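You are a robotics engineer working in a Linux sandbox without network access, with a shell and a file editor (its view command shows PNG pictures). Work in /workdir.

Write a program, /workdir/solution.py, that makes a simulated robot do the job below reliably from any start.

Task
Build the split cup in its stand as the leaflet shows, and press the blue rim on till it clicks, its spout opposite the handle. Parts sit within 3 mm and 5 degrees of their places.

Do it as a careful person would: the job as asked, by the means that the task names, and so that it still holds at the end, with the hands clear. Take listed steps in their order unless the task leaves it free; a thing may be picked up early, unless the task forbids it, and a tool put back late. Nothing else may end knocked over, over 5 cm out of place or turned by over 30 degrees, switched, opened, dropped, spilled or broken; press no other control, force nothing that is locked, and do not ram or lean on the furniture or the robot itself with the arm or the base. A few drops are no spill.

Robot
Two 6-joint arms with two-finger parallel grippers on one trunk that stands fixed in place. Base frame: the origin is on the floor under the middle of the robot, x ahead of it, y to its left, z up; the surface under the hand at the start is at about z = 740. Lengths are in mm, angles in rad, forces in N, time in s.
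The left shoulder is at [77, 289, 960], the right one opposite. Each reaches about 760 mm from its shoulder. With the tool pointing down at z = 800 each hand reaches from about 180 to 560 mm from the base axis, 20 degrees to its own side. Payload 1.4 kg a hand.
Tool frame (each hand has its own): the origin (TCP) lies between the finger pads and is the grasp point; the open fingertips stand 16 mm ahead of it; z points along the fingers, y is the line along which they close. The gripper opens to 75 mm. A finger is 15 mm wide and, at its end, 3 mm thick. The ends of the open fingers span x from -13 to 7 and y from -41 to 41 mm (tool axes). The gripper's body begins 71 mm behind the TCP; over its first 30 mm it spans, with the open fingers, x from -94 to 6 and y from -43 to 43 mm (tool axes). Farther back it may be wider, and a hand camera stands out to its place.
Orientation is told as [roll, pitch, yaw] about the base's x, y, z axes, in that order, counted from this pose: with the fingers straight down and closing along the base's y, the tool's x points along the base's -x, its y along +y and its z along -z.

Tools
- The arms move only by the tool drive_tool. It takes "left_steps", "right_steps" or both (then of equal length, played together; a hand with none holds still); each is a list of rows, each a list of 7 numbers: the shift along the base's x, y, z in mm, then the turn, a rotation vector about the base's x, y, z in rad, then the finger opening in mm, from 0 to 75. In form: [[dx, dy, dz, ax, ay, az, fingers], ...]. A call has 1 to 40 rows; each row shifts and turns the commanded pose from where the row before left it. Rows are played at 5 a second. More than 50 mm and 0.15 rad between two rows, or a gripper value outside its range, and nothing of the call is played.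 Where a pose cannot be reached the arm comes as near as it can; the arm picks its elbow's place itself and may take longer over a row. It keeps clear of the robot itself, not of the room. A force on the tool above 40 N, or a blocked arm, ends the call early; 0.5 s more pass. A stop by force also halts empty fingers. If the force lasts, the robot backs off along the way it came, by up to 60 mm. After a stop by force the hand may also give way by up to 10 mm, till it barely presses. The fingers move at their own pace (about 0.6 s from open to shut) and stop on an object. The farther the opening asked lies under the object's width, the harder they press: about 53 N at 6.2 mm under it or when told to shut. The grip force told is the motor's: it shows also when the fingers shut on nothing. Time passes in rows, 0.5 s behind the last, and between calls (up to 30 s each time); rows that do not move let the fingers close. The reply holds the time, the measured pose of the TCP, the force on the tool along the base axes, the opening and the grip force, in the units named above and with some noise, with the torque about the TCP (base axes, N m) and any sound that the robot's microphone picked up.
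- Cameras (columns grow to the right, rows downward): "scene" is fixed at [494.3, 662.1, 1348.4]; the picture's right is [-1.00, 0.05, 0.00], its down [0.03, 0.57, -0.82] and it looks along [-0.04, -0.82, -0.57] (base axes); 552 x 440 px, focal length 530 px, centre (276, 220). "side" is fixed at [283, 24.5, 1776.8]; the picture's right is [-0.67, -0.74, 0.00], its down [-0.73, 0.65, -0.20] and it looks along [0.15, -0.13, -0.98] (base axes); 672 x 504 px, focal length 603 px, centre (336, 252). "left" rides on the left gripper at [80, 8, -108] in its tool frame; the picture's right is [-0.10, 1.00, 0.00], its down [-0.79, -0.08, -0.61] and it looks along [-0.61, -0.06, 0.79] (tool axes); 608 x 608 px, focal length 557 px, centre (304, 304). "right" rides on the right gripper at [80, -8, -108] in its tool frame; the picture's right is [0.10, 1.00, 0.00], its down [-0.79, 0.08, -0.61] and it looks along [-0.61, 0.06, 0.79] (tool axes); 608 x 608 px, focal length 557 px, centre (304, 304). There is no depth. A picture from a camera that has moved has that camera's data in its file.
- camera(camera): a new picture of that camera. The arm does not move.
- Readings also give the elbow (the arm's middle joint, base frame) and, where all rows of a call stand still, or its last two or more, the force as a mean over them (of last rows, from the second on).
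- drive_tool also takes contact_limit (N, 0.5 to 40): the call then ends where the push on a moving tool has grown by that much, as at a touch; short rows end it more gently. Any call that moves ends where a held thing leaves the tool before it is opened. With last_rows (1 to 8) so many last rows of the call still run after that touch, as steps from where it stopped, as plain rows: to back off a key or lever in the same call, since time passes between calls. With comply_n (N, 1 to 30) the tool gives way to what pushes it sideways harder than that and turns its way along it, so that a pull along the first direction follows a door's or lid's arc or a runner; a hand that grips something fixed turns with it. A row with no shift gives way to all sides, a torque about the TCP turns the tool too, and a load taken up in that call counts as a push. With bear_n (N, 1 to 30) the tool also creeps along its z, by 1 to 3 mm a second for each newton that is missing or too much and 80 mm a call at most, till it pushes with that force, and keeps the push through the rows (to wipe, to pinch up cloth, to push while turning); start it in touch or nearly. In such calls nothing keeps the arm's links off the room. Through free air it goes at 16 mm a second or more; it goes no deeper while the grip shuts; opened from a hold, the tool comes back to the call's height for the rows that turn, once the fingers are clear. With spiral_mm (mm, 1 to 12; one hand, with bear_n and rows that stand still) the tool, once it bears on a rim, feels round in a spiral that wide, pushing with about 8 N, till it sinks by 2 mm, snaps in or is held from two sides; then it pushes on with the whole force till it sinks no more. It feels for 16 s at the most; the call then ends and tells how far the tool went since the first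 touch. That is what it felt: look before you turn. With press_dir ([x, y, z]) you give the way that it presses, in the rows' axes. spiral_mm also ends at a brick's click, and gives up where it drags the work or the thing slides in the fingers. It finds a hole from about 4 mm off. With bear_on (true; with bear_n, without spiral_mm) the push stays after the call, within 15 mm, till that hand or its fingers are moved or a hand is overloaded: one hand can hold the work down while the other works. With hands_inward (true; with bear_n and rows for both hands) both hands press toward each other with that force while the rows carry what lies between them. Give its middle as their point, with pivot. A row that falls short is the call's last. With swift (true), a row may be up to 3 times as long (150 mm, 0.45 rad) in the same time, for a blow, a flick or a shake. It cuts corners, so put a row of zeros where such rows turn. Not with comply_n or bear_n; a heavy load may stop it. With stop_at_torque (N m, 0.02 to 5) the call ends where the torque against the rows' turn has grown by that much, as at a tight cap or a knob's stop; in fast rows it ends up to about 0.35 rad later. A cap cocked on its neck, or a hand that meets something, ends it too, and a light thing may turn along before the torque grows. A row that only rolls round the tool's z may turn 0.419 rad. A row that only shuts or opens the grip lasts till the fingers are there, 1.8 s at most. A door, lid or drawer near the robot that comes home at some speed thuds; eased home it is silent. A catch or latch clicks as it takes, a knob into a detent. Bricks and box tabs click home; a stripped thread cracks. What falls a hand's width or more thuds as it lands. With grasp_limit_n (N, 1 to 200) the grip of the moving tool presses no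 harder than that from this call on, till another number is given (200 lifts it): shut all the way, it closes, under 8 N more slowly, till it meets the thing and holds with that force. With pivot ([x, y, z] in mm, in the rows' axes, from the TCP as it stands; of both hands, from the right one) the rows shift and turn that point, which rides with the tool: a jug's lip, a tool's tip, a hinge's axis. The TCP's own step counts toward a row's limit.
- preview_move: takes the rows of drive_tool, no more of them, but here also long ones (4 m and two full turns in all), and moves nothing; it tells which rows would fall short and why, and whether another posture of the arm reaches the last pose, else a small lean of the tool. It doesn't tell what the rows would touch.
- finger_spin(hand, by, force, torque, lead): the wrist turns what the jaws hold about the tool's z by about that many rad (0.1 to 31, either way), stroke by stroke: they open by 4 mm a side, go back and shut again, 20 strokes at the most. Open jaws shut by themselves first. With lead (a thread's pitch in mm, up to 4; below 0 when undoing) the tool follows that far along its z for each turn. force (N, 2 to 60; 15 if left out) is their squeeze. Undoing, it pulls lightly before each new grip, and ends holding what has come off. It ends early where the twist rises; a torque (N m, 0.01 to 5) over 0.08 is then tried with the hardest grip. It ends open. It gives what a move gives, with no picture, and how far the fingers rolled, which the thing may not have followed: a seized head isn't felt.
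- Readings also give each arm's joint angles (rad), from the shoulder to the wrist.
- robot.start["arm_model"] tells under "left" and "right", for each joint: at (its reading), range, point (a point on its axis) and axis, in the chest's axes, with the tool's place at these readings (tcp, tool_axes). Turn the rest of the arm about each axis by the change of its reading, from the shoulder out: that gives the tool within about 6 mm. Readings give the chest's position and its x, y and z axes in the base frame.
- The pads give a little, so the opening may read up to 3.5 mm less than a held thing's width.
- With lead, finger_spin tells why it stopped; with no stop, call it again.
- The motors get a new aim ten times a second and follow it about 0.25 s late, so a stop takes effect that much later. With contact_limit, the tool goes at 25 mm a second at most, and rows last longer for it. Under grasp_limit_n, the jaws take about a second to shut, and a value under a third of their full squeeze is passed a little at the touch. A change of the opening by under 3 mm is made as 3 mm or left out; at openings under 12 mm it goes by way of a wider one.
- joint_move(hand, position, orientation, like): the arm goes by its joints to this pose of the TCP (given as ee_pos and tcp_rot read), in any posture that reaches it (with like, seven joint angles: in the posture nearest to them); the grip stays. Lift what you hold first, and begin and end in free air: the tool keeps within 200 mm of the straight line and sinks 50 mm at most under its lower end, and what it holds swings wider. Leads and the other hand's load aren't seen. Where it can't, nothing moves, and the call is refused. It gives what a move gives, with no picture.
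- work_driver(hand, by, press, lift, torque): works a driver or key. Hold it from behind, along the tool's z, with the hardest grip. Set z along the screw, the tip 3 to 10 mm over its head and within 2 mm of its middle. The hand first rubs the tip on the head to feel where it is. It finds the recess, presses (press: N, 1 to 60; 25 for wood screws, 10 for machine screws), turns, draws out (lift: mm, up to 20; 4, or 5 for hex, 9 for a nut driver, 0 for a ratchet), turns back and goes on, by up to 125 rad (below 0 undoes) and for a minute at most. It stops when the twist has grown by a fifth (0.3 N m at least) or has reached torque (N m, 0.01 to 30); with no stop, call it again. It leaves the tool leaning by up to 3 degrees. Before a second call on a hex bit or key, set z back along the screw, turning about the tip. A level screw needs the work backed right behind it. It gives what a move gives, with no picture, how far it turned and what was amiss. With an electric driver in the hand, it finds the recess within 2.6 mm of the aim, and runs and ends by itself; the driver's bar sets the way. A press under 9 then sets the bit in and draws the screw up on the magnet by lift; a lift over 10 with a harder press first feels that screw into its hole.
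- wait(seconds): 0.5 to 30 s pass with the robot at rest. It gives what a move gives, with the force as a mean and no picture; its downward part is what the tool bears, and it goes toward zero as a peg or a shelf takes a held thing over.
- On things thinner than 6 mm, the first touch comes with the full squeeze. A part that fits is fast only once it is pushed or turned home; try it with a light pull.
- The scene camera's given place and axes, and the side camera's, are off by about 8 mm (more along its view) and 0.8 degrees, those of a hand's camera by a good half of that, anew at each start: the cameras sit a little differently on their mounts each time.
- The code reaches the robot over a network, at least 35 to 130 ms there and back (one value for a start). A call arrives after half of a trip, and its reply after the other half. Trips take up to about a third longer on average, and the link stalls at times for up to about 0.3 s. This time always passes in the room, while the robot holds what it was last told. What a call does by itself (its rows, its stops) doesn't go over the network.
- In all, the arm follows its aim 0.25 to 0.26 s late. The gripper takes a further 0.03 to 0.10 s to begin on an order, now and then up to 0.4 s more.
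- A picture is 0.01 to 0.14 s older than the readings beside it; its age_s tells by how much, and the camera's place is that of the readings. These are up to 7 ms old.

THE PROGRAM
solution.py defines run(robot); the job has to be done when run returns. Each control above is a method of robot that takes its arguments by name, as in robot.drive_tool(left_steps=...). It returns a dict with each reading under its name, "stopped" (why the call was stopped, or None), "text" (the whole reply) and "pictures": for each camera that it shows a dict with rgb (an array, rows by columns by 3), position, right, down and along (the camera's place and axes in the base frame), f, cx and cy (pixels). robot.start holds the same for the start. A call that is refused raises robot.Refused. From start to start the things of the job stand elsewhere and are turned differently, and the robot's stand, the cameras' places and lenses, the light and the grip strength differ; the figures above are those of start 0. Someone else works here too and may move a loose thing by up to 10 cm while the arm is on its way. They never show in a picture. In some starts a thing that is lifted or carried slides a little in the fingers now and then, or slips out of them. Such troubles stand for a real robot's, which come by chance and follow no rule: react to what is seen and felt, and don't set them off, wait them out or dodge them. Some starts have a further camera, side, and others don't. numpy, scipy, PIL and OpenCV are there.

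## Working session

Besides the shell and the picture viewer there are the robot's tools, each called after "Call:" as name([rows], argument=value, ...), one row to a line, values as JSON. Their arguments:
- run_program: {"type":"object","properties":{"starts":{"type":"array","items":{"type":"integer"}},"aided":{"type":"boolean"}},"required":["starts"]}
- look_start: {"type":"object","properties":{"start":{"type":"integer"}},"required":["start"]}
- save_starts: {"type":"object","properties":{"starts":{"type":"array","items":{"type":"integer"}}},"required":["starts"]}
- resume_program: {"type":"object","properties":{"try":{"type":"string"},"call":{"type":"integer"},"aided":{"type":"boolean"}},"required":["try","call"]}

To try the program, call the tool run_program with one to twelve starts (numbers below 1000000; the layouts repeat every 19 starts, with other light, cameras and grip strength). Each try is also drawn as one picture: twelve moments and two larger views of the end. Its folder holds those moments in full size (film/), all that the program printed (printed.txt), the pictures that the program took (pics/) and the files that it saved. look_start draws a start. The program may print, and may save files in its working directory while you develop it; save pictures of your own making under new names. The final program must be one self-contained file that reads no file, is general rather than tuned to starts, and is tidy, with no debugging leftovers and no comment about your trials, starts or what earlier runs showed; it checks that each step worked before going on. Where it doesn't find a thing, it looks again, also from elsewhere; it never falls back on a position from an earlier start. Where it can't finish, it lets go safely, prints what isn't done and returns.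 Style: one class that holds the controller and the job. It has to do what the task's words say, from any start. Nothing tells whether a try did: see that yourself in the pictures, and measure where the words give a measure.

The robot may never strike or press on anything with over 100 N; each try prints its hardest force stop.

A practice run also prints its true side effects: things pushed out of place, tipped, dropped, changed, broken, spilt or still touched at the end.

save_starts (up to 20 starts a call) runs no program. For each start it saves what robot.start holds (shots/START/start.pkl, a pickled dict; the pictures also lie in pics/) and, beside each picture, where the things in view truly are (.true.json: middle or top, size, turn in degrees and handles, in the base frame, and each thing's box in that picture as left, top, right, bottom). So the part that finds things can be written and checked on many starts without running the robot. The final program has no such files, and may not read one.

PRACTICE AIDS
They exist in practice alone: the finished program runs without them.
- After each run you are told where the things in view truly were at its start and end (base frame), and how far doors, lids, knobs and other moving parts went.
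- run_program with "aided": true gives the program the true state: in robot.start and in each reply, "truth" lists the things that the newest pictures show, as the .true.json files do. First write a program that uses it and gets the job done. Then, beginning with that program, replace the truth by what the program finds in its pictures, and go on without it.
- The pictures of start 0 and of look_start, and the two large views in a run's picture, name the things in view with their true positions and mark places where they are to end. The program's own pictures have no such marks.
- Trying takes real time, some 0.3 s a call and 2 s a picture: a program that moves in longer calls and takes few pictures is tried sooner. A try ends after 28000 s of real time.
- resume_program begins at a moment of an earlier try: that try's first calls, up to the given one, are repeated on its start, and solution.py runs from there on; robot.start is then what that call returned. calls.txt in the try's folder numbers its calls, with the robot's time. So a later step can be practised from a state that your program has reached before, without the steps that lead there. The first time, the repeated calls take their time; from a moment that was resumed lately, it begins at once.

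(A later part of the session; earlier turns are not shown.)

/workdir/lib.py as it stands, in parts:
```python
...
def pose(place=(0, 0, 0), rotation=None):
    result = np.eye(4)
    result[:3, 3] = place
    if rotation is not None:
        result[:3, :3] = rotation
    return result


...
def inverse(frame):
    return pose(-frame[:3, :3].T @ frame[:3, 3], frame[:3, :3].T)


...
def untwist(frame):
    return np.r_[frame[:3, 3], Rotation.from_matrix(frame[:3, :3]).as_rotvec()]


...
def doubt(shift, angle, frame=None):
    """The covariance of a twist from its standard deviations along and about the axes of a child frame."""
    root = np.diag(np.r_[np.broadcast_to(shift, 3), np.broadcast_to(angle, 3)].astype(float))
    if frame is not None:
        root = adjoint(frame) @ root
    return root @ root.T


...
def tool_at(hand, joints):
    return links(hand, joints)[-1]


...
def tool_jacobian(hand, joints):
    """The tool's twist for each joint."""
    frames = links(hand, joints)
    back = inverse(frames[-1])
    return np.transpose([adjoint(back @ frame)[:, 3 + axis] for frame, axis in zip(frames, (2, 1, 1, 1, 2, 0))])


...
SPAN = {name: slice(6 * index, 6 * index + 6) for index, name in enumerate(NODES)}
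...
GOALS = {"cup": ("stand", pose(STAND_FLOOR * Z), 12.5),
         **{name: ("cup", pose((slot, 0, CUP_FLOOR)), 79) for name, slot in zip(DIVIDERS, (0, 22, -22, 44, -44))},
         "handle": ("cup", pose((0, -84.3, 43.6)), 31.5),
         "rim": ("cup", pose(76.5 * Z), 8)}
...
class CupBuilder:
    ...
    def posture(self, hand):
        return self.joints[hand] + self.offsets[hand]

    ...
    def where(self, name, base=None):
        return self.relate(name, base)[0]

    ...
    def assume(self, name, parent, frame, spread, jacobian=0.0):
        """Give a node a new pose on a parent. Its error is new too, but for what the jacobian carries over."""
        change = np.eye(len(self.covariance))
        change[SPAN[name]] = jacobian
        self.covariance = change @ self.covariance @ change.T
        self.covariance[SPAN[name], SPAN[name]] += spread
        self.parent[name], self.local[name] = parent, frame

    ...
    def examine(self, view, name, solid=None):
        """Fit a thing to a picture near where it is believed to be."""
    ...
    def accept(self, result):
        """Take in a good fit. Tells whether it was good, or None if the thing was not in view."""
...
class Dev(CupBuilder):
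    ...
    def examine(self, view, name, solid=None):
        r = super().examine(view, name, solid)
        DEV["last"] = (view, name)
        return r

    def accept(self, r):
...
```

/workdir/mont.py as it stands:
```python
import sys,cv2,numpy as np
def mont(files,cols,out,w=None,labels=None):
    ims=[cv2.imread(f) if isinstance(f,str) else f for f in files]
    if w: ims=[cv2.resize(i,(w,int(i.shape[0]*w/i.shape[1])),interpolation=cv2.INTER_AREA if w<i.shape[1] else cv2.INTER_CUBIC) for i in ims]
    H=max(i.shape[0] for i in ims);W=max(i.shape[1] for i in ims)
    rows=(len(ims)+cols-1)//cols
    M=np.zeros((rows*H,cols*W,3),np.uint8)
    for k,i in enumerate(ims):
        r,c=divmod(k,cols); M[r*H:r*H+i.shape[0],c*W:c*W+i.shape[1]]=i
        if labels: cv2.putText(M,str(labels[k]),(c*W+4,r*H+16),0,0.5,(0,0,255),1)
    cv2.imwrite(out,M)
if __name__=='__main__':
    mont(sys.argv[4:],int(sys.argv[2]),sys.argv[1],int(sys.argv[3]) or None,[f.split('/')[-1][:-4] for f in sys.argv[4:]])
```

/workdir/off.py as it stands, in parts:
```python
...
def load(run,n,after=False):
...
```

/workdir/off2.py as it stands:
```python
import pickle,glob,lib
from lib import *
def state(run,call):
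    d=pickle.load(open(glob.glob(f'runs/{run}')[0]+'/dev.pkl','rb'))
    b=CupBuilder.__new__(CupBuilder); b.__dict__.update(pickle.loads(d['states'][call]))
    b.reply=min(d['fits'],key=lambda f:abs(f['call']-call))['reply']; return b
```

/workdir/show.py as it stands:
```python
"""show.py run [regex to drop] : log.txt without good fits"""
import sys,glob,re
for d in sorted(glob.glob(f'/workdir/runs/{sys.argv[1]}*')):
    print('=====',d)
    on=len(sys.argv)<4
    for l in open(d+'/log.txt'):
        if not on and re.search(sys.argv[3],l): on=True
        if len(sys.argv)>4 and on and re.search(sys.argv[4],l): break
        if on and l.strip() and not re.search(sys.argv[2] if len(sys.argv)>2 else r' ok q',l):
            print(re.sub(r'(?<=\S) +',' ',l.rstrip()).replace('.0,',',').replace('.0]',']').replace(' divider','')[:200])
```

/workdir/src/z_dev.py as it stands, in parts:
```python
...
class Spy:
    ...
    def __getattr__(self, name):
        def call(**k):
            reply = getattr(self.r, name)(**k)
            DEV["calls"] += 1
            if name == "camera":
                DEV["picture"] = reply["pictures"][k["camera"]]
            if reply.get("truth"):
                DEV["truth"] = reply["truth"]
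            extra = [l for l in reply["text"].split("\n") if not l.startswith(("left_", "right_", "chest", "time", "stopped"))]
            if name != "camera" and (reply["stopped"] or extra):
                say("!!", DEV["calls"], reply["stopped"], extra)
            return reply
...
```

View /workdir/v/m.png

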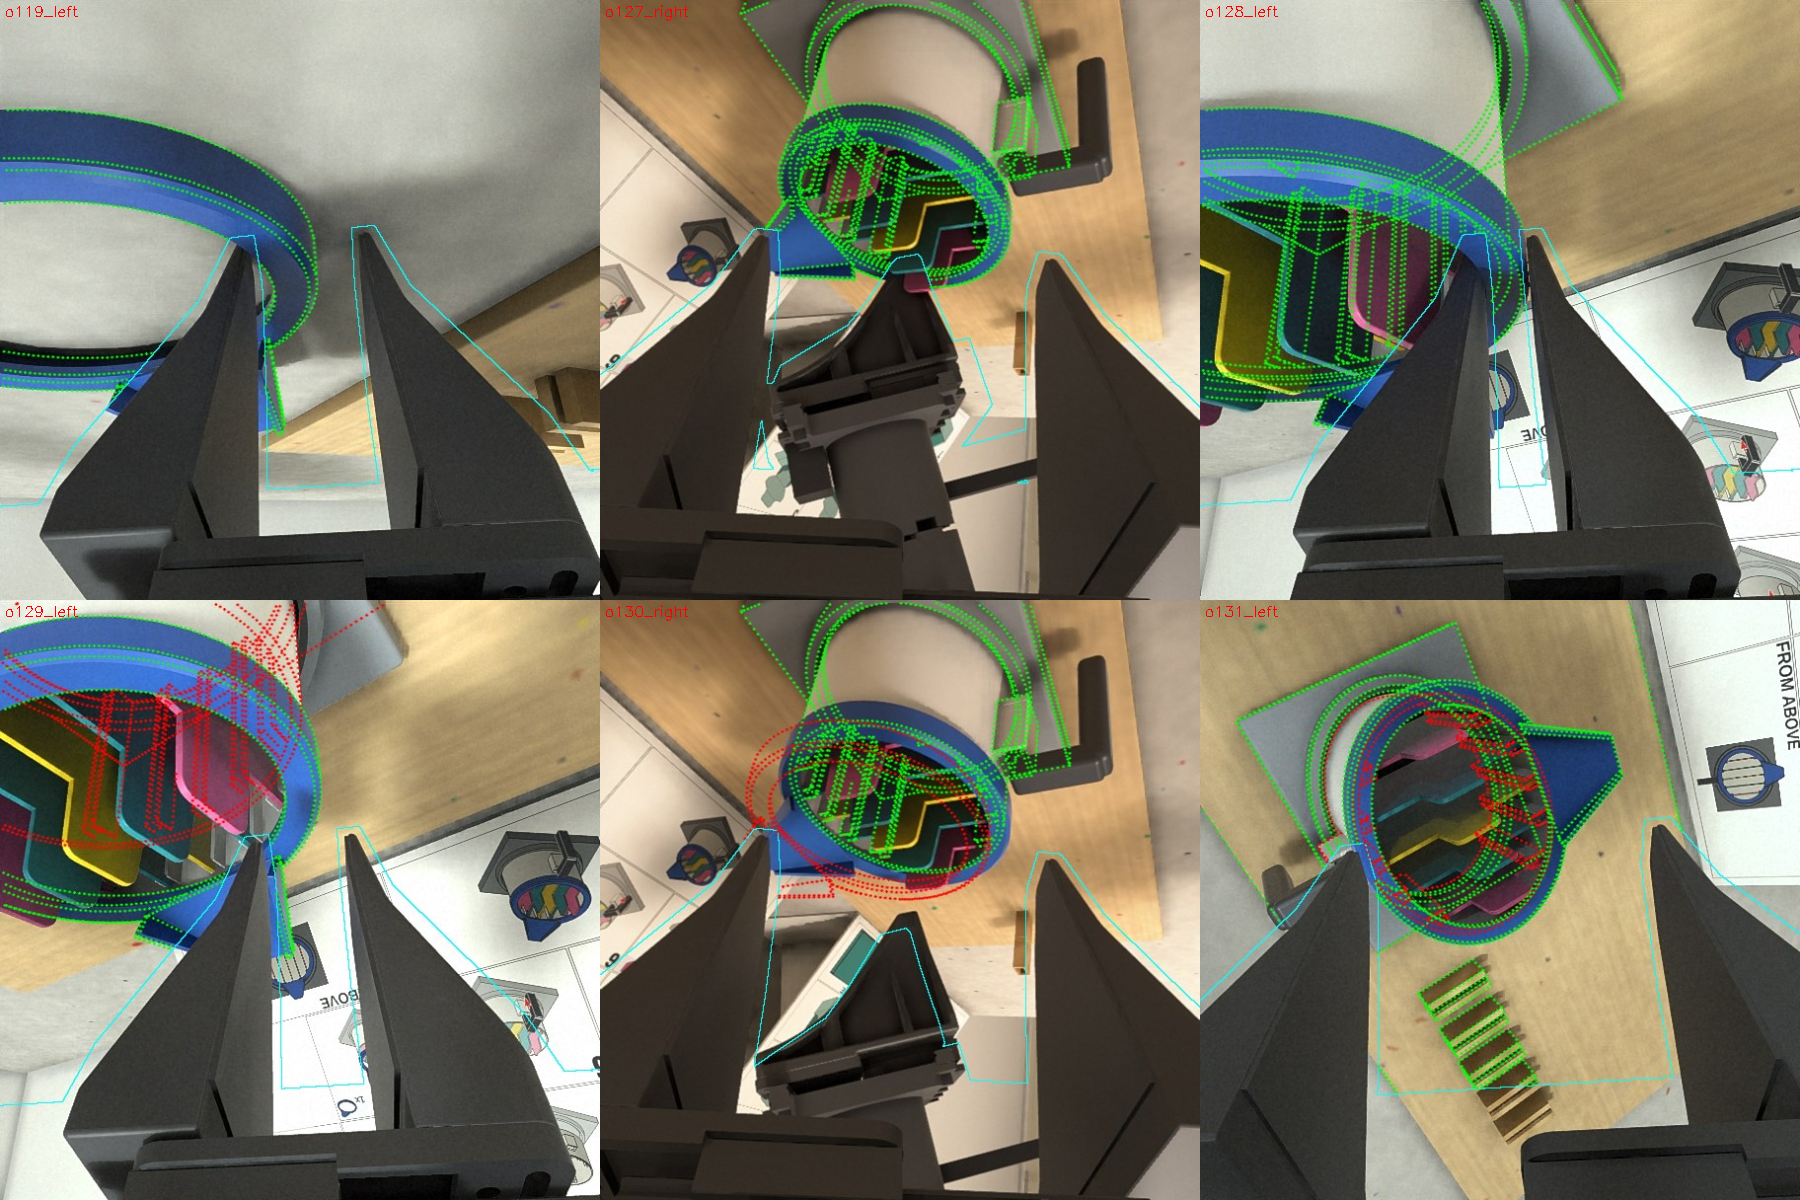

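```bash
cd /workdir && cat > t.py <<'E'
from off2 import *
import sys
np.set_printoptions(precision=3,suppress=True,linewidth=200)
d=pickle.load(open(f'runs/{sys.argv[1]}/dev.pkl','rb'))
for a,b in zip(map(int,sys.argv[2::2]),map(int,sys.argv[3::2])):
    ev=[(m[7],f"move {m[0]} n{len(m[3])} cmd {m[3][-1]} got {m[4]} F{m[5]} tcp {tool_at(m[0],m[4])[:3,3].round(1)}") for m in d['moves'] if a<=m[7]<=b]
    ev+=[(f['call'],f"pic o{f['n']} {f['camera']} {f['joints'].get(f['camera'])} age {f['picture'].get('age_s')}") for f in d['fits'] if a<=f['call']<=b]
    for e in sorted(ev): print(*e)
    print()
E
python t.py 019_start25 333 343 427 438
```

```text
333 move left n5 cmd [-0.433  0.995  0.844  0.831 -0.012  0.072] got [-0.425  0.976  0.849  0.833 -0.019  0.066] F[-12.1, 6.4, -0.6] tcp [573.4  67.1 871.2]
334 pic o127 right [ 0.448  0.528  1.246  0.918  0.202 -0.565] age 0.031
335 pic o128 left [-0.425  0.974  0.855  0.829 -0.019  0.067] age 0.023
336 move left n2 cmd [-0.431  0.988  0.844  0.831 -0.015  0.072] got [-0.425  0.98   0.842  0.838 -0.019  0.068] F[-7.9, 4.0, -1.1] tcp [573.6  67.1 870.9]
337 move left n3 cmd [-0.431  0.988  0.844  0.831 -0.015  0.072] got [-0.425  0.98   0.842  0.838 -0.015  0.068] F[-12.1, 5.3, -2.6] tcp [573.8  67.7 870.9]
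338 move left n5 cmd [-0.431  1.012  0.679  0.978 -0.015  0.072] got [-0.425  0.989  0.692  0.965 -0.015  0.068] F[-13.2, 5.5, -2.6] tcp [576.1  66.7 905.5]
339 move left n3 cmd [-0.431  1.05   0.498  1.106 -0.015  0.072] got [-0.425  1.043  0.486  1.107 -0.015  0.068] F[-10.8, 4.3, -3.3] tcp [577.9  65.9 931.6]
340 pic o129 left [-0.425  1.043  0.499  1.111 -0.016  0.069] age 0.032
341 pic o130 right [ 0.448  0.527  1.246  0.917  0.203 -0.566] age 0.03
342 move right n19 cmd [-0.454 -0.211  1.868  1.176  0.05  -0.049] got [-0.447 -0.196  1.863  1.161  0.061 -0.061] F[5.1, -0.8, 3.1] tcp [ 289.2 -401.5 1013.1]
343 move left n13 cmd [-0.742  0.715  0.818  1.188  0.464  1.148] got [-0.733  0.746  0.816  1.185  0.449  1.136] F[2.8, -2.2, -0.6] tcp [ 508.5   42.1 1018.3]

427 move right n4 cmd [ 0.552  1.116  0.653  1.185 -0.407  1.053] got [ 0.557  1.081  0.659  1.19  -0.4    1.045] F[-8.6, -4.2, 1.6] tcp [528.9 -43.1 860.9]
428 pic o156 left [-0.11   0.571  1.451  0.787 -0.846 -0.49 ] age 0.017
429 pic o157 right [ 0.556  1.082  0.656  1.193 -0.401  1.045] age 0.023
430 move right n2 cmd [ 0.552  1.109  0.653  1.186 -0.407  1.053] got [ 0.556  1.086  0.649  1.199 -0.401  1.045] F[-12.5, -8.1, -0.4] tcp [528.7 -43.7 860.9]
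431 move right n3 cmd [ 0.552  1.109  0.653  1.186 -0.407  1.053] got [ 0.555  1.086  0.653  1.192 -0.405  1.045] F[0.3, 0.3, 2.6] tcp [529.9 -44.3 860.1]
432 move right n5 cmd [ 0.552  1.213  0.338  1.409 -0.407  1.053] got [ 0.555  1.167  0.507  1.328 -0.405  1.052] F[3.8, 2.1, 3.4] tcp [521.9 -49.2 855.6]
433 move right n2 cmd [ 0.552  1.194  0.498  1.334 -0.407  1.053] got [ 0.555  1.17   0.502  1.318 -0.405  1.052] F[-10.4, -5.6, -0.2] tcp [524.5 -47.5 855.5]
434 pic o158 left [-0.11   0.571  1.45   0.787 -0.847 -0.49 ] age 0.039
435 pic o159 right [ 0.555  1.171  0.499  1.32  -0.405  1.053] age 0.039
436 move right n12 cmd [0.329 0.865 0.98  0.836 0.225 0.719] got [0.335 0.847 1.001 0.848 0.214 0.724] F[-11.3, -3.3, -1.3] tcp [548.6 -62.7 903.4]
437 pic o160 right [0.333 0.847 1.    0.85  0.214 0.724] age 0.035
438 move right n3 cmd [0.345 0.865 1.093 0.737 0.231 0.748] got [0.337 0.851 1.078 0.756 0.221 0.733] F[-0.1, -0.5, 2.1] tcp [549.1 -59.9 883.6]
```

```bash
cd /workdir && python show.py 019_start11 'joints allow|stand ok|board ok' '> insert c365' '> press_home c456' | cut -c1-170 | tail -42; python t.py 019_start11 411 450 | cut -c1-190
```

```text
   o139 right rim ok q0.68 e96 s3 [-2.6 1. -0.9 -9.2 2. 1.1]
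   o140 left rim ok q0.57 e49 s9 [ 1.3 1.7 -0.9 8.7 -13.1 -3.6]
   < holds True w10.6 off [ 0.5 -0.6 13.2 24.9 -22.9 3.9] true [567, 13, 873] -90.0 2 err [ -5.5 -19.8 -4.4]
   < straight c403 [ 0.2 0.6 -4. ] F[-9.1, 4.9, 0.6]
   o141 right cup ok q0.65 e42 s1 [ 0.8 -0.6 0.3 -1.5 -4.5 -0.7]
   o142 left cup ok q0.79 e20 s0 [-0.2 -0.1 -0.1 -1.1 0.1 0.8]
   o141 right rim ok q0.70 e94 s4 [-3. 0.8 -0.7 -5.9 0.3 2.9]
   o142 left rim ok q0.65 e45 s9 [ 1.4 2. -1.2 8.5 -10.8 -4.2]
   < holds True w10.6 off [-0. 0.5 1.9 13.2 -7.3 3.8] true [568, 14, 862] -90.0 1 err [ -5.4 -20.6 -4.9]
   > let_go c405 t594
    < set_fingers left 21 -> 20.5 0.1
    < straight c408 [ 1.8 -0.5 0.5] F[-0.1, 0.4, -3.6]
  < insert None [563. -6.5 858.5] true [568, 14, 861] -90.0 0 err [ -5. -20.5 -2.5]
  o143 left cup ok q0.47 e13 s10 [-0.7 -1.3 -1.9 -1. -3.7 9.2]
  o143 left rim ok q0.54 e49 s1 [ 1.6 1.2 -1.6 -6.1 -9. -0.5]
  o144 right cup ok q0.63 e40 s2 [ 1.3 0.1 0.7 -3.5 -5.9 -4.7]
  o144 right rim ok q0.69 e92 s13 [ -3. -0.2 -1.9 -2.5 21. -10.1]
  < inspect True off [ 0.8 0.6 2.7 6.8 -2.9 2.8] true [568, 14, 861] -90.0 0 err [ -6. -20.8 -3.4]
  > press_home c411 t600 rim
   o145 right rim ok q0.56 e58 s11 [-1. -0.3 -3.8 -3.9 16.8 -3. ]
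   < reach c420 [14. 4.1 2.8 -0.6 1. 0.3]
   o146 right rim ok q0.56 e51 s28 [-2.6 0.8 -2.2 21.3 28.7 -0.5]
   < reach c428 [12.4 3. 1.7 -0.7 1. 0.2]
   < straight c429 [17.9 10.2 12.2] F[-9.7, -4.8, -0.3]
   o147 left rim ok q0.52 e50 s8 [ -0.6 2.6 -1.1 -11.9 -8.9 0.1]
   < reach c438 [-2.2 0.8 -0.1 0.1 0.2 -0.2]
   o148 left rim ok q0.55 e57 s7 [ 0.5 0.9 -1.1 -9.2 -8.6 -10.9]
   < reach c442 [-0. 0.2 0. 0.1 0.1 0.1]
   < straight c443 [ 0.4 -0.1 -3.1] F[-8.3, 4.1, 1]
   < bear 5 [[9.4, 3.9, -3.1], [0.4, 1.3, 11.2]]
   < bear 9 [[7.2, 3.4, 3.6], [-5.3, 2, 15.2]]
   < bear 13 [[3.5, 1.5, 17.8], [-7.2, 3.9, 20.3]]
   < bear 17 [[2.4, 2.2, 21.7], [-7.4, 3.2, 25.2]]
   < bear 21 [[2, 1.9, 26.6], [-6.2, 3.8, 28.7]]
   < bear 26 [[2.1, 1.6, 31.5], [-7.7, 4.2, 34.8]]
   < bear 0 [[6.2, 2.1, 5.2], [-6.6, 2.2, 4.6]]
   < set_fingers right 50 -> 49.6 0.0
   < set_fingers left 50 -> 49.6 0.1
  < press_home None [561.9 -7.1 856.6] true [569, 14, 861] -91.0 0 err [ -7.1 -21.1 -4.4]
  o149 left cup ok q0.55 e27 s5 [-0.8 -1.4 -0.7 -0.3 -0.8 -6.1]
  o149 left rim ok q0.58 e67 s1 [ 1.1 1.5 -0. -1.6 -16.8 -2.6]
  < inspect True off [ 1.5 2.1 2.4 7.5 -10.8 -4.1] true [569, 14, 861] -91.0 0 err [ -6.8 -21.5 -3.8]
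411 pic o144 right [ 0.432  0.365  1.453  0.768  0.186 -0.657] age 0.11
412 move right n15 cmd [0.363 0.921 0.817 0.931 0.23  0.666] got [0.36  0.781 1.052 0.815 0.223 0.644] F[-11.1, -3.0, -2.8] tcp [539.7 -52.4 922.4]
413 pic o145 right [0.36  0.781 1.055 0.813 0.223 0.646] age 0.138
414 move right n4 cmd [0.377 0.926 0.945 0.787 0.233 0.671] got [0.362 0.804 1.149 0.71  0.224 0.653] F[-7.5, -3.9, 0.0] tcp [537.7 -51.5 887. ]
415 move right n2 cmd [0.373 0.787 1.122 0.635 0.242 0.689] got [0.362 0.731 1.266 0.578 0.237 0.668] F[9.2, 3.2, 0.1] tcp [539.9 -48.  897.9]
416 move right n2 cmd [0.373 0.788 1.239 0.519 0.214 0.705] got [0.362 0.711 1.367 0.475 0.238 0.689] F[7.6, 2.9, 5.1] tcp [536.2 -48.4 884.1]
417 move right n2 cmd [0.373 0.78  1.254 0.519 0.21  0.702] got [0.362 0.706 1.38  0.461 0.238 0.691] F[7.2, 2.3, 3.9] tcp [536.  -48.4 883.7]
418 move right n2 cmd [0.373 0.776 1.264 0.513 0.205 0.702] got [0.362 0.703 1.387 0.454 0.237 0.693] F[7.5, 2.5, 4.8] tcp [535.8 -48.6 883.5]
419 move right n2 cmd [0.373 0.774 1.269 0.51  0.203 0.702] got [0.362 0.701 1.39  0.449 0.237 0.693] F[8.1, 2.3, 4.0] tcp [536.2 -48.5 884. ]
420 move right n2 cmd [0.373 0.773 1.272 0.508 0.202 0.702] got [0.362 0.699 1.395 0.445 0.237 0.693] F[7.8, 2.6, 5.1] tcp [535.8 -48.6 883.7]
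421 pic o146 right [0.362 0.698 1.398 0.442 0.237 0.693] age 0.135
422 move right n3 cmd [0.381 0.93  0.979 0.786 0.203 0.653] got [0.362 0.811 1.177 0.675 0.226 0.653] F[-9.0, -4.0, -0.8] tcp [537.4 -51.2 877.1]
423 move right n2 cmd [0.374 0.79  1.149 0.605 0.245 0.69 ] got [0.362 0.734 1.285 0.552 0.235 0.67 ] F[8.1, 2.7, 1.3] tcp [540.4 -48.  892.3]
424 move right n2 cmd [0.374 0.795 1.257 0.493 0.241 0.702] got [0.36  0.715 1.371 0.456 0.251 0.684] F[6.7, 0.6, 6.0] tcp [537.9 -46.9 883.2]
425 move right n2 cmd [0.372 0.791 1.261 0.511 0.215 0.698] got [0.36  0.711 1.38  0.449 0.251 0.684] F[7.0, 1.5, 4.0] tcp [537.2 -47.2 882.9]
426 move right n2 cmd [0.372 0.788 1.267 0.505 0.214 0.698] got [0.36  0.71  1.38  0.447 0.251 0.686] F[7.0, 1.4, 6.9] tcp [537.7 -47.  883.6]
427 move right n2 cmd [0.372 0.787 1.268 0.504 0.213 0.698] got [0.36  0.71  1.381 0.447 0.251 0.686] F[7.1, 1.1, 5.7] tcp [537.4 -47.1 883.3]
428 move right n2 cmd [0.372 0.787 1.269 0.503 0.213 0.698] got [0.36  0.71  1.381 0.447 0.251 0.686] F[6.1, 1.8, 5.6] tcp [537.4 -47.1 883.3]
429 move right n7 cmd [0.381 0.94  0.985 0.775 0.197 0.652] got [0.36  0.819 1.191 0.667 0.218 0.654] F[-9.7, -4.8, -0.3] tcp [536.1 -54.2 868.6]
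430 move left n9 cmd [-0.283  0.786  1.018  0.876 -0.239 -0.712] got [-0.29   0.825  1.032  0.86  -0.23  -0.712] F[11.4, -3.7, 0.5] tcp [549.   85.1 904.8]
431 pic o147 left [-0.29   0.823  1.036  0.856 -0.23  -0.714] age 0.116
432 move left n3 cmd [-0.279  0.868  1.075  0.791 -0.239 -0.691] got [-0.286  0.868  1.071  0.791 -0.235 -0.709] F[-1.1, -0.9, 1.8] tcp [552.1  85.6 875.1]
433 move left n2 cmd [-0.281  0.807  1.075  0.791 -0.216 -0.717] got [-0.286  0.842  1.095  0.773 -0.23  -0.721] F[10.9, -3.2, 0.4] tcp [552.7  85.9 882. ]
434 move left n2 cmd [-0.281  0.81   1.075  0.763 -0.22  -0.692] got [-0.285  0.842  1.095  0.752 -0.23  -0.716] F[5.8, -2.3, 0.2] tcp [557.3  85.3 883.3]
435 move left n2 cmd [-0.281  0.81   1.075  0.794 -0.22  -0.725] got [-0.285  0.842  1.095  0.754 -0.23  -0.726] F[5.8, -1.9, -1.1] tcp [557.   85.  883.4]
436 move left n2 cmd [-0.281  0.81   1.075  0.795 -0.22  -0.725] got [-0.285  0.842  1.095  0.756 -0.23  -0.726] F[8.1, -3.3, 0.0] tcp [556.5  85.1 883.2]
437 move left n2 cmd [-0.281  0.81   1.075  0.795 -0.22  -0.725] got [-0.285  0.842  1.095  0.756 -0.23  -0.726] F[6.8, -2.3, -0.6] tcp [556.5  85.1 883.2]
438 move left n2 cmd [-0.281  0.81   1.075  0.796 -0.22  -0.725] got [-0.285  0.842  1.095  0.756 -0.23  -0.726] F[7.1, -2.4, 0.1] tcp [556.5  85.1 883.2]
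439 pic o148 left [-0.285  0.84   1.099  0.753 -0.23  -0.727] age 0.133
440 move left n2 cmd [-0.281  0.856  1.076  0.786 -0.22  -0.703] got [-0.284  0.842  1.095  0.757 -0.23  -0.723] F[-2.6, 0.5, 3.1] tcp [556.7  86.3 883.1]
441 move left n2 cmd [-0.281  0.863  1.076  0.779 -0.253 -0.677] got [-0.284  0.845  1.095  0.757 -0.249 -0.698] F[-2.6, 0.4, 1.5] tcp [554.8  84.6 882.2]
442 move left n2 cmd [-0.281  0.866  1.076  0.779 -0.23  -0.674] got [-0.284  0.852  1.095  0.757 -0.244 -0.693] F[-1.0, -0.4, 1.8] tcp [554.6  85.7 878.2]
443 move left n4 cmd [-0.295  0.885  1.062  0.779 -0.22  -0.706] got [-0.284  0.863  1.095  0.757 -0.24  -0.709] F[-8.3, 4.1, 1.0] tcp [554.2  85.9 872.6]
444 move left n4 cmd [-0.284  0.92   1.129  0.787 -0.201 -0.693] got [-0.284  0.866  1.102  0.747 -0.249 -0.709] F[0.4, 1.3, 11.2] tcp [553.7  84.6 870.1]
444 move right n4 cmd [0.365 0.876 1.218 0.693 0.176 0.638] got [0.362 0.832 1.362 0.628 0.195 0.637] F[9.4, 3.9, -3.1] tcp [496.2 -72.7 812.1]
445 move left n4 cmd [-0.284  0.953  1.153  0.792 -0.186 -0.685] got [-0.282  0.868  1.104  0.745 -0.254 -0.709] F[-5.3, 2.0, 15.2] tcp [553.5  85.  868.9]
445 move right n4 cmd [0.363 0.909 1.404 0.641 0.129 0.619] got [0.362 0.84  1.521 0.576 0.151 0.621] F[7.2, 3.4, 3.6] tcp [457.5 -95.4 767.4]
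446 move left n4 cmd [-0.282  0.985  1.171  0.805 -0.167 -0.677] got [-0.277  0.872  1.106  0.742 -0.27  -0.709] F[-7.2, 3.9, 20.3] tcp [553.2  85.3 867.4]
446 move right n4 cmd [0.363 0.934 1.567 0.558 0.069 0.603] got [0.36  0.799 1.627 0.456 0.158 0.623] F[3.5, 1.5, 17.8] tcp [454.3 -96.3 763.1]
447 move left n4 cmd [-0.278  1.019  1.189  0.816 -0.156 -0.669] got [-0.272  0.884  1.102  0.745 -0.287 -0.707] F[-7.4, 3.2, 25.2] tcp [552.4  85.6 863.4]
447 move right n4 cmd [0.361 0.915 1.684 0.455 0.053 0.599] got [0.356 0.76  1.722 0.349 0.169 0.625] F[2.4, 2.2, 21.7] tcp [450.8 -97.6 761.2]
448 move left n4 cmd [-0.273  1.061  1.2    0.83  -0.143 -0.659] got [-0.267  0.9    1.095  0.756 -0.303 -0.707] F[-6.2, 3.8, 28.7] tcp [550.3  86.5 857.9]
448 move right n4 cmd [0.357 0.897 1.79  0.373 0.039 0.594] got [0.349 0.725 1.809 0.243 0.186 0.625] F[2.0, 1.9, 26.6] tcp [448.4 -98.8 760.6]
449 move left n4 cmd [-0.268  1.113  1.211  0.852 -0.119 -0.649] got [-0.26   0.907  1.094  0.757 -0.32  -0.707] F[-7.7, 4.2, 34.8] tcp [550.   87.8 855.8]
449 move right n4 cmd [0.35  0.889 1.891 0.286 0.022 0.584] got [0.343 0.704 1.896 0.126 0.207 0.625] F[2.1, 1.6, 31.5] tcp [444.5 -99.9 756.1]
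450 move left n4 cmd [-0.26   0.907  1.094  0.757 -0.32  -0.707] got [-0.256  0.895  1.08   0.754 -0.347 -0.714] F[-6.6, 2.2, 4.6] tcp [554.4  84.4 868.5]
450 move right n4 cmd [0.343 0.704 1.896 0.126 0.207 0.625] got [0.335 0.643 1.966 0.024 0.228 0.625] F[6.2, 2.1, 5.2] tcp [450.6 -97.9 772.2]
```

```bash
cd /workdir && grep -E '!! (33[6-9]|43[0-3]) ' runs/019_start25/log.txt | cut -c1-400; grep -E '!! (40[6-9]|41[0-4]) ' runs/019_start11/log.txt | cut -c1-500; cat runs/01[789]*/log.txt | grep '!!' | sed -E 's/"(left|right) joints allow[^"]*",? ?//g; s/^ *!! [0-9]+ //; s/[0-9.]+/N/g' | sort | uniq -c | sort -rn | cut -c1-420; python - <<'E'
import pickle
s=pickle.load(open('/workdir/shots/4/start.pkl','rb'))
for j in s['arm_model']['left']['joints'] if 'joints' in s['arm_model']['left'] else s['arm_model']['left'].items(): print(j)
E
```

```text
    !! 336 None ["left joints allow a turn about the tool's z of: [1.92, -2.094]"]
    !! 337 None ["left joints allow a turn about the tool's z of: [1.92, -2.094]"]
    !! 338 None ["left joints allow a turn about the tool's z of: [1.92, -2.094]"]
    !! 339 None ["left joints allow a turn about the tool's z of: [1.92, -2.094]"]
    !! 430 None ["right joints allow a turn about the tool's z of: [0.873, -0.175]"]
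    !! 431 None ["right joints allow a turn about the tool's z of: [0.873, -0.175]"]
    !! 432 None ["right joints allow a turn about the tool's z of: [0.873, 0.0]"]
    !! 433 None ["right joints allow a turn about the tool's z of: [0.873, 0.0]"]
    !! 406 None ["left joints allow a turn about the tool's z of: [2.269, -1.92]", 'stops so far: 1, the hardest at 40 N']
    !! 407 None ["left joints allow a turn about the tool's z of: [2.269, -1.92]", 'stops so far: 1, the hardest at 40 N']
    !! 408 None ["left joints allow a turn about the tool's z of: [2.269, -1.92]", 'stops so far: 1, the hardest at 40 N']
    !! 409 None ["left joints allow a turn about the tool's z of: [2.269, -1.92]", 'stops so far: 1, the hardest at 40 N']
   !! 412 None ["right joints allow a turn about the tool's z of: [1.396, -2.793]", 'stops so far: 1, the hardest at 40 N']
   !! 414 None ["right joints allow a turn about the tool's z of: [1.396, -2.793]", 'stops so far: 1, the hardest at 40 N']
   5139 None []
    552 None ['stops so far: N, the hardest at N N']
     14 None ['heard: snap']
      2 stopped in row N (right hand): the force on the tool passed its limit at N N (the readings are from after the stop); the commanded pose is now the measured one ['stops so far: N, the hardest at N N']
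      2 None ["right hand out of reach, approached as far as the arm can: row N (row N: the arm can't take that pose from this posture; short by N mm and N rad)", 'stops so far: N, the hardest at N N']
      1 None ['right hand out of reach, approached as far as the arm can: row N (row N: joint N at its end (N is at the shoulder); short by N mm and N rad)', 'stops so far: N, the hardest at N N']
      1 None ['heard: snap', 'stops so far: N, the hardest at N N']
('at', [0.46967, 0.14818, 0.0, 1.57132, 1.42017, 1.57882, 0.46164])
('range', [[-2.58309, 3.01942], [-1.53589, 2.05949], [0.0, 0.0], [0.03491, 3.05433], [-1.53589, 1.53589], [0.03491, 3.10669], [-2.05949, 2.05949]])
('point', [[60.0, 300.0, -40.9], [77.8, 290.9, 0.0], [77.8, 290.9, 0.0], [112.6, 273.3, 261.1], [336.5, 159.6, 284.1], [371.9, 141.7, 210.2], [336.9, 159.8, 174.8]])
('axis', [[0.0, 0.0, -1.0], [0.4526, 0.8917, 0.0], [0.0, 0.0, 0.0], [0.4526, 0.8917, 0.0], [0.4526, 0.8917, 0.0], [0.8917, -0.4526, 0.0019], [-0.0054, -0.0063, 1.0]])
('slides', [False, False, False, False, False, False, False])
('tcp', [293.6, 161.0, 43.6])
('tool_axes', [[-1.0, 0.008, -0.0053], [0.008, 0.9999, 0.0063], [0.0054, 0.0063, -1.0]])
```

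```bash
cd /workdir && sed -i 's/if not l.startswith(("left_", "right_", "chest", "time", "stopped"))\]/if not l.startswith(("left_", "right_", "chest", "time", "stopped", "stops so far")) and "joints allow" not in l]/' src/z_dev.py && python show.py 019_start11 '!! [0-9]+ None|stand ok|board ok' '> place c304' '> insert c365' | cut -c1-200; python t.py 019_start11 304 411 | grep 'move right' | cut -c1-190 | tail -32
```

```text
===== /workdir/runs/019_start11
 > place c304 t456 rim
  < plan right grip52 dir [ 4. 17. -98.] spot [[-0.9, 0.5, 0, 298.9], [-0.5, -0.9, 0, -223.7], [0, 0, 1, 737.1]]
  > take c304 t456 rim
   o121 right rim ok q0.67 e61 s18 [ 8.6 -0.9 1.2 -2.5 -15.5 1.2]
   < reach c311 [-0.4 -0.7 0.3 0.2 -0.2 0.1]
   o122 right rim ok q0.69 e80 s5 [-2.1 1. 0.3 -7.8 6.4 0.4]
   < reach c313 [ 0.5 0.8 -0.1 -0.2 0. -0. ]
   o123 right rim ok q0.68 e68 s8 [-1.6 0.3 -1.9 -8.8 4.1 -1.4]
   < reach c320 [ 0.3 -0.3 0.7 0.1 0.4 -0. ]
   < set_fingers right 0 -> 11.5 56.3
   < straight c322 [-3.1 -0.1 -6.6] F[-6.1, 0.3, -2.2]
   !! 323 stopped in row 4 (right hand): the force on the tool passed its limit at 40 N (the readings are from after the stop); the commanded pose is now the measured one ["right joints allow a turn a
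   o124 right rim ok q0.61 e63 s5 [ -0.5 -5.3 1.6 -3.4 -8.8 -63. ]
   < holds True w11.5 off [ 226.5 120.1 -69.1 -33. 15.5 1506.1] true [665, -197, 793] -3.0 1 err [ -4.8 -25.5 -7.7]
  < take True [ 660.2 -222.5 785.3] true [665, -197, 793] -3.0 1 err [ -4.8 -25.5 -7.7]
  > put_down c324 t486 rim
   o125 right rim ok q0.58 e57 s0 [-0.1 -0. -0. -0.1 -0.8 -1.1]
   < holds True w11.5 off [ 228.3 -226.7 -6.5 -37.1 -91.8 -1016.3] true [340, -228, 853] -148.0 5 err [-20.3 -6.1 -1.4]
   < reach c334 [-2.8 0.6 8.7 3.9 -1. 0.3]
   < straight c335 [ -8.6 0. -32.9] F[0.6, -1.1, 1.1]
   > let_go c335 t509
    < set_fingers right 21 -> 21.4 0.0
    < straight c338 [-19. -4.3 -54.3] F[-7.8, -4.4, -0.7]
  < put_down None [ 326.3 -229.7 827.5] true [346, -219, 756] -147.0 0 err [-19.7 -10.7 71.5]
  > confirm c339 t514 rim
   < travel FAILED ('right', array([ 0.3, -0.1, 1.9, 1.2, -0.1, -0.6]))
   o126 right rim ok q0.77 e145 s1 [-2.1 0.4 0.5 0.6 -4.3 40.4]
  < confirm True [ 326.2 -227.1 752.9] true [346, -219, 756] -147.0 0 err [-19.8 -8.1 -3.1]
  < plan left grip73 dir [ 13. -48. -87.] spot None
  > take c342 t521 rim
   o127 left rim ok q0.57 e74 s21 [ -4.2 5.9 2.9 11.1 -20.7 5.5]
   < reach c346 [ 0. 0.3 -0.6 -0. 0. 0.3]
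   o128 left rim ok q0.57 e67 s10 [ 3. 2.2 -0.9 10.9 -7.6 -9.7]
   < reach c354 [ 0.8 0.8 1.4 -0. -0.1 0.3]
   o129 left rim ok q0.54 e48 s9 [ 3.1 2.2 -1. 4.5 0.5 -6.4]
   < reach c361 [-0.2 -0.2 1.3 0. -0.1 0.3]
   < set_fingers left 0 -> 10.6 56.3
   < straight c363 [ 5. -5.7 25.1] F[0.4, 1.2, -4.7]
   o130 left rim ok q0.58 e54 s15 [ 1.9 6.8 2.1 6.4 -28.3 1.6]
   < holds True w10.6 off [ 215.8 -223.3 -88.5 -75.1 -8.4 -1004.6] true [340, -212, 769] -147.0 5 err [-18.2 -11.1 -0.6]
  < take True [ 321.8 -223.1 768.4] true [340, -212, 769] -147.0 5 err [-18.2 -11.1 -0.6]
306 move right n23 cmd [0.066 1.209 0.601 1.195 0.135 1.9  ] got [0.074 1.203 0.6   1.196 0.148 1.888] F[-4.3, 0.6, 0.8] tcp [ 618.7 -192.3  828.9]
308 move right n4 cmd [0.089 1.244 0.675 1.056 0.166 1.9  ] got [0.076 1.233 0.647 1.084 0.149 1.888] F[-2.8, -1.2, 2.3] tcp [ 628.6 -190.2  804. ]
309 move right n2 cmd [0.086 1.242 0.68  1.056 0.17  1.898] got [0.077 1.233 0.647 1.082 0.151 1.888] F[-1.7, -0.5, 1.2] tcp [ 628.9 -189.3  804.2]
310 move right n2 cmd [0.086 1.242 0.683 1.062 0.164 1.898] got [0.077 1.242 0.66  1.077 0.151 1.888] F[4.3, 0.5, 0.8] tcp [ 625.3 -189.6  795.5]
311 move right n2 cmd [0.086 1.205 0.68  1.062 0.172 1.898] got [0.077 1.231 0.66  1.07  0.16  1.888] F[-5.2, -1.1, -1.4] tcp [ 628.5 -187.9  802.5]
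313 move right n4 cmd [0.093 1.273 0.736 0.98  0.133 1.898] got [0.078 1.264 0.708 1.012 0.151 1.888] F[11.4, 0.2, 5.2] tcp [ 623.7 -189.3  772.2]
315 move right n2 cmd [0.09  1.258 0.736 0.96  0.137 1.898] got [0.079 1.261 0.706 0.986 0.15  1.888] F[6.1, -0.6, -0.5] tcp [ 630.6 -188.2  775.8]
316 move right n2 cmd [0.103 1.258 0.727 1.026 0.105 1.912] got [0.093 1.254 0.706 1.031 0.122 1.894] F[-9.2, -1.3, 0.4] tcp [ 621.  -185.5  775.5]
317 move right n2 cmd [0.075 1.276 0.727 0.989 0.156 1.906] got [0.082 1.261 0.709 1.002 0.139 1.892] F[1.4, 1.2, 1.9] tcp [ 626.4 -189.2  773.3]
318 move right n2 cmd [0.099 1.271 0.727 1.019 0.111 1.913] got [0.084 1.264 0.704 1.009 0.132 1.897] F[9.3, -1.8, 3.6] tcp [ 625.6 -188.7  772.4]
319 move right n2 cmd [0.1   1.271 0.725 1.025 0.117 1.909] got [0.09  1.263 0.704 1.028 0.127 1.899] F[-2.6, -1.8, 2.0] tcp [ 621.  -186.5  771.7]
320 move right n2 cmd [0.081 1.271 0.725 0.999 0.117 1.909] got [0.087 1.261 0.706 1.018 0.127 1.897] F[-13.8, -0.7, 1.7] tcp [ 623.5 -188.5  772.7]
321 move right n3 cmd [0.081 1.271 0.725 0.999 0.117 1.909] got [0.087 1.264 0.697 1.023 0.127 1.899] F[-1.3, 0.7, 2.6] tcp [ 624.2 -188.5  773.5]
322 move right n4 cmd [0.081 1.203 0.638 1.113 0.117 1.909] got [0.087 1.226 0.628 1.117 0.127 1.899] F[-6.1, 0.3, -2.2] tcp [ 626.6 -188.3  810.5]
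323 move right n4 cmd [0.081 1.238 0.503 1.24  0.117 1.909] got [0.087 1.273 0.563 1.196 0.127 1.899] F[-5.4, 0.3, -5.4] tcp [ 616.7 -189.1  800.4]
326 move right n37 cmd [ 0.593  0.362  2.094  0.581 -0.19  -1.384] got [ 0.56   0.443  1.844  0.869 -0.18  -1.389] F[6.1, 3.2, -1.3] tcp [ 391.7 -177.6  853.2]
328 move right n9 cmd [ 0.596  0.535  2.148  0.391 -0.158 -1.362] got [ 0.565  0.526  1.933  0.688 -0.18  -1.388] F[1.5, -0.6, 1.9] tcp [ 389.6 -176.6  806.3]
329 move right n2 cmd [ 0.599  0.535  2.127  0.435 -0.165 -1.354] got [ 0.565  0.53   1.933  0.703 -0.18  -1.381] F[-4.2, -5.1, 0.6] tcp [ 385.9 -178.9  805.1]
330 move right n2 cmd [ 0.6    0.535  2.121  0.44  -0.165 -1.352] got [ 0.567  0.531  1.931  0.709 -0.18  -1.381] F[-4.4, -5.3, 0.8] tcp [ 385.1 -178.9  805.3]
331 move right n2 cmd [ 0.6    0.535  2.12   0.441 -0.165 -1.352] got [ 0.567  0.531  1.93   0.714 -0.18  -1.381] F[-4.2, -5.9, 0.7] tcp [ 384.4 -179.3  805.5]
332 move right n2 cmd [ 0.601  0.535  2.12   0.442 -0.165 -1.351] got [ 0.567  0.531  1.928  0.714 -0.18  -1.381] F[-4.1, -3.9, 1.5] tcp [ 385.1 -178.9  805.9]
333 move right n2 cmd [ 0.601  0.535  2.12   0.442 -0.165 -1.351] got [ 0.569  0.531  1.928  0.714 -0.18  -1.381] F[-1.6, -2.8, -0.4] tcp [ 384.8 -178.3  805.9]
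334 move right n2 cmd [ 0.601  0.535  2.12   0.442 -0.165 -1.351] got [ 0.569  0.531  1.928  0.714 -0.18  -1.381] F[-2.6, -3.4, 0.6] tcp [ 384.8 -178.3  805.9]
335 move right n10 cmd [ 0.598  0.569  2.158  0.345 -0.155 -1.36 ] got [ 0.569  0.556  1.954  0.641 -0.172 -1.381] F[0.6, -1.1, 1.1] tcp [ 386.4 -175.8  791.6]
336 move right n2 cmd [ 0.58   0.565  1.982  0.619 -0.157 -1.367] got [ 0.562  0.58   1.766  0.878 -0.17  -1.386] F[-3.3, -2.9, 0.3] tcp [ 397.7 -170.8  823.1]
337 move right n3 cmd [ 0.58   0.565  1.982  0.619 -0.157 -1.367] got [ 0.562  0.582  1.766  0.888 -0.17  -1.388] F[-0.9, -0.4, 1.7] tcp [ 395.7 -172.1  822.7]
338 move right n5 cmd [ 0.554  0.507  1.686  1.002 -0.157 -1.374] got [ 0.545  0.585  1.411  1.278 -0.17  -1.393] F[-7.8, -4.4, -0.7] tcp [ 417.8 -165.7  906.2]
339 move right n4 cmd [ 0.554  0.526  1.296  1.41  -0.157 -1.379] got [ 0.541  0.636  1.135  1.443 -0.17  -1.396] F[-8.1, -4.7, -4.4] tcp [ 443.2 -152.2  953.1]
340 move right n15 cmd [ 0.316 -0.17   1.977  1.161 -0.081 -0.555] got [ 0.541  0.64   1.132  1.443 -0.17  -1.395] F[0.7, 0.8, 0.0] tcp [ 443.7 -151.9  952.2]
341 move right n18 cmd [ 0.861 -0.101  2.22   0.9   -0.592 -1.346] got [ 0.876 -0.144  2.27   0.929 -0.575 -1.314] F[3.8, 4.1, 0.3] tcp [ 302.5 -206.3  952.5]
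343 move right n25 cmd [-0.367 -0.221  1.851  1.072  0.018 -0.064] got [-0.425 -0.254  1.912  1.063  0.038 -0.14 ] F[-0.2, 1.4, -4.8] tcp [ 298.1 -407.7 1016.7]
367 move right n19 cmd [ 0.445  0.451  1.339  0.791  0.189 -0.664] got [ 0.425  0.357  1.471  0.768  0.184 -0.658] F[-6.2, -3.0, -2.6] tcp [ 477.8 -106.3  977.8]
```

```bash
cd /workdir && cat off.py | head -40; cat > t2.py <<'E'
from off import *
np.set_printoptions(precision=3,suppress=True,linewidth=200)
b,v=load('019_start25',129)[:2]
print(b.offsets, b.joints)
T0=b.where('left tool')
b.covariance[SPAN['left tool'],SPAN['left tool']]+=doubt(10,0.04)
b.assume('rim','cup',GOALS['rim'][1]@pose((0,0,1.5)),doubt(.5,.005))
for k in range(2):
  for n in('rim','stand','cup'):
    r=b.examine(v,n); print(n,r['quality'],b.accept(r))
d=untwist(inverse(T0)@b.where('left tool'))
print(d, T0[:3,:3]@d[:3], T0[:3,:3]@d[3:], np.linalg.solve(tool_jacobian('left',b.posture('left')),d))
print({k:x for k,x in b.reply.items() if k.startswith('left')})
print(b.reply['text'])
E
python t2.py
```

```text
"""offline access to a dev run's pictures and states"""
import glob,os,json
from lib import *
from mont import mont
class _R: Refused=Exception
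_C={}
def records(run):
    if run not in _C: _C.clear(); _C[run]={r['n']:r for r in pickle.load(open(f'/workdir/runs/{run}/dev.pkl','rb'))['fits']}
    return _C[run]
def load(run,n,after=False):
    R=records(run); r=R[n]; s=R.get(n+1,r) if after else r
    b=CupBuilder.__new__(CupBuilder)
    b.parent,b.local,b.offsets,b.joints,b.reply=dict(s['parent']),dict(s['local']),dict(s['offsets']),dict(r['joints']),r['reply']
    b.covariance=s['cov'].astype(float); b.white={r['camera']:r['white']}; b.opening={h:b.width(h) for h in SIDES}
    b.__dict__.update(r.get('more',{}))
    f=sorted(x for x in glob.glob(f'/workdir/runs/{run}/pics/*.png') if not os.path.basename(x).startswith('000'))[n-1]
    assert r['camera'] in f,f
    rgb=cv2.imread(f)[...,::-1]; v=b.view(r['camera'],{**r['picture'],'rgb':rgb}); v.update(rgb=rgb,fits=r['fits'])
    return b,v
def draw(view,items,scale=1,crop=True,others=()):
    im=cv2.resize(view['rgb'][...,::-1].copy(),None,fx=scale,fy=scale,interpolation=cv2.INTER_CUBIC); allp=[]
    for k,(s,T) in enumerate(items):
        o=outline(view,s,T,[x for j,x in enumerate(items) if j!=k]+list(others),spacing=7/scale)
        for p in (project(view,carry(T,o['points']))+.5)*scale-.5:
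            allp.append(p); cv2.circle(im,(int(p[0]*16),int(p[1]*16)),12,[(0,0,255),(0,255,0),(255,0,255)][k%3],-1,cv2.LINE_AA,4)
    if crop and allp:
        a=np.array(allp); lo=np.maximum(a.min(0)-20,0).astype(int); hi=(a.max(0)+20).astype(int); im=im[lo[1]:hi[1],lo[0]:hi[0]]
    return im
import inspect
exec(inspect.getsource(outline).replace('def outline','def outline2').replace('return {','return {"index":index,"share":share[keep],'))
def gather(runs,match,minev=60,step=1):
    out=[]
    for run in runs:
        last={}
        for n,r in records(run).items():
            for name,f in r['fits'].items():
                if match in name and f['good'] and r['camera'] in SIDES:
                    if any(np.abs(untwist(inverse(x)@f['frame'])*np.repeat((1,150),3)).max()<15 for x in last.get(name,[])): continue
                    b,v=load(run,n,True); oth=[(SOLIDS[o],b.where(o,r['camera'])) for o in b.things() if o!=name]
                    if len(outline(v,SOLIDS[name],f['frame'],oth)['weight'])>minev:
{'left': array([ 0.02 ,  0.016,  0.005,  0.049, -0.005,  0.009]), 'right': array([ 0.033,  0.007,  0.006, -0.   , -0.046,  0.   ])} {'left': array([-0.425,  1.043,  0.499,  1.111, -0.016,  0.069]), 'right': array([ 0.448,  0.533,  1.238,  0.922,  0.202, -0.567])}
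rim 0.5473239398319836 True
stand 0.7248522920739625 True
cup 0.5713839928797412 True
rim 0.6337283839547752 True
stand 0.7305590735198634 True
cup 0.5794624741712008 True
[15.908 -0.851  7.889  0.004  0.055  0.001] [-10.357   4.693 -13.665] [ 0.023  0.05  -0.002] [ 0.    -0.011  0.065  0.002  0.     0.002]
{'left_ee_pos': [577.6, 65.5, 931.2], 'left_tcp_rot': [0.023, -0.504, -0.504], 'left_contact_force': [-10.8, 4.3, -3.3], 'left_ft_torque': [-0.02, -0.07, 0.03], 'left_gripper_width': 20.8, 'left_grip_force': 0.1, 'left_joint angles': [0.426, 1.044, 0.0, 0.485, 1.107, 1.555, -0.068], 'left_elbow': [285.9, 196.9, 1093.0], "left joints allow a turn about the tool's z of": [1.92, -2.094]}
time: 490.6
left_ee_pos: [577.6, 65.5, 931.2]
left_tcp_rot: [0.023, -0.504, -0.504]
left_contact_force: [-10.8, 4.3, -3.3]
left_ft_torque: [-0.02, -0.07, 0.03]
left_gripper_width: 20.8
left_grip_force: 0.1
left_joint angles: [0.426, 1.044, 0.0, 0.485, 1.107, 1.555, -0.068]
left_elbow: [285.9, 196.9, 1093.0]
right_ee_pos: [485.6, -82.9, 963.6]
right_tcp_rot: [-0.091, -0.482, 1.085]
right_contact_force: [-6.8, -3.6, -1.0]
right_ft_torque: [-0.06, 0.1, -0.07]
right_gripper_width: 74.6
right_grip_force: 0.0
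right_joint angles: [0.45, 0.534, 0.0, 1.237, 0.922, 1.368, -0.567]
right_elbow: [199.0, -232.9, 1186.8]
left joints allow a turn about the tool's z of: [1.92, -2.094]
chest position: [0.1, 0.0, 960.0]
chest axes: [[1.0, 0.0, 0.0], [0.0, 1.0, 0.0], [0.0, 0.0, 1.0]]
```

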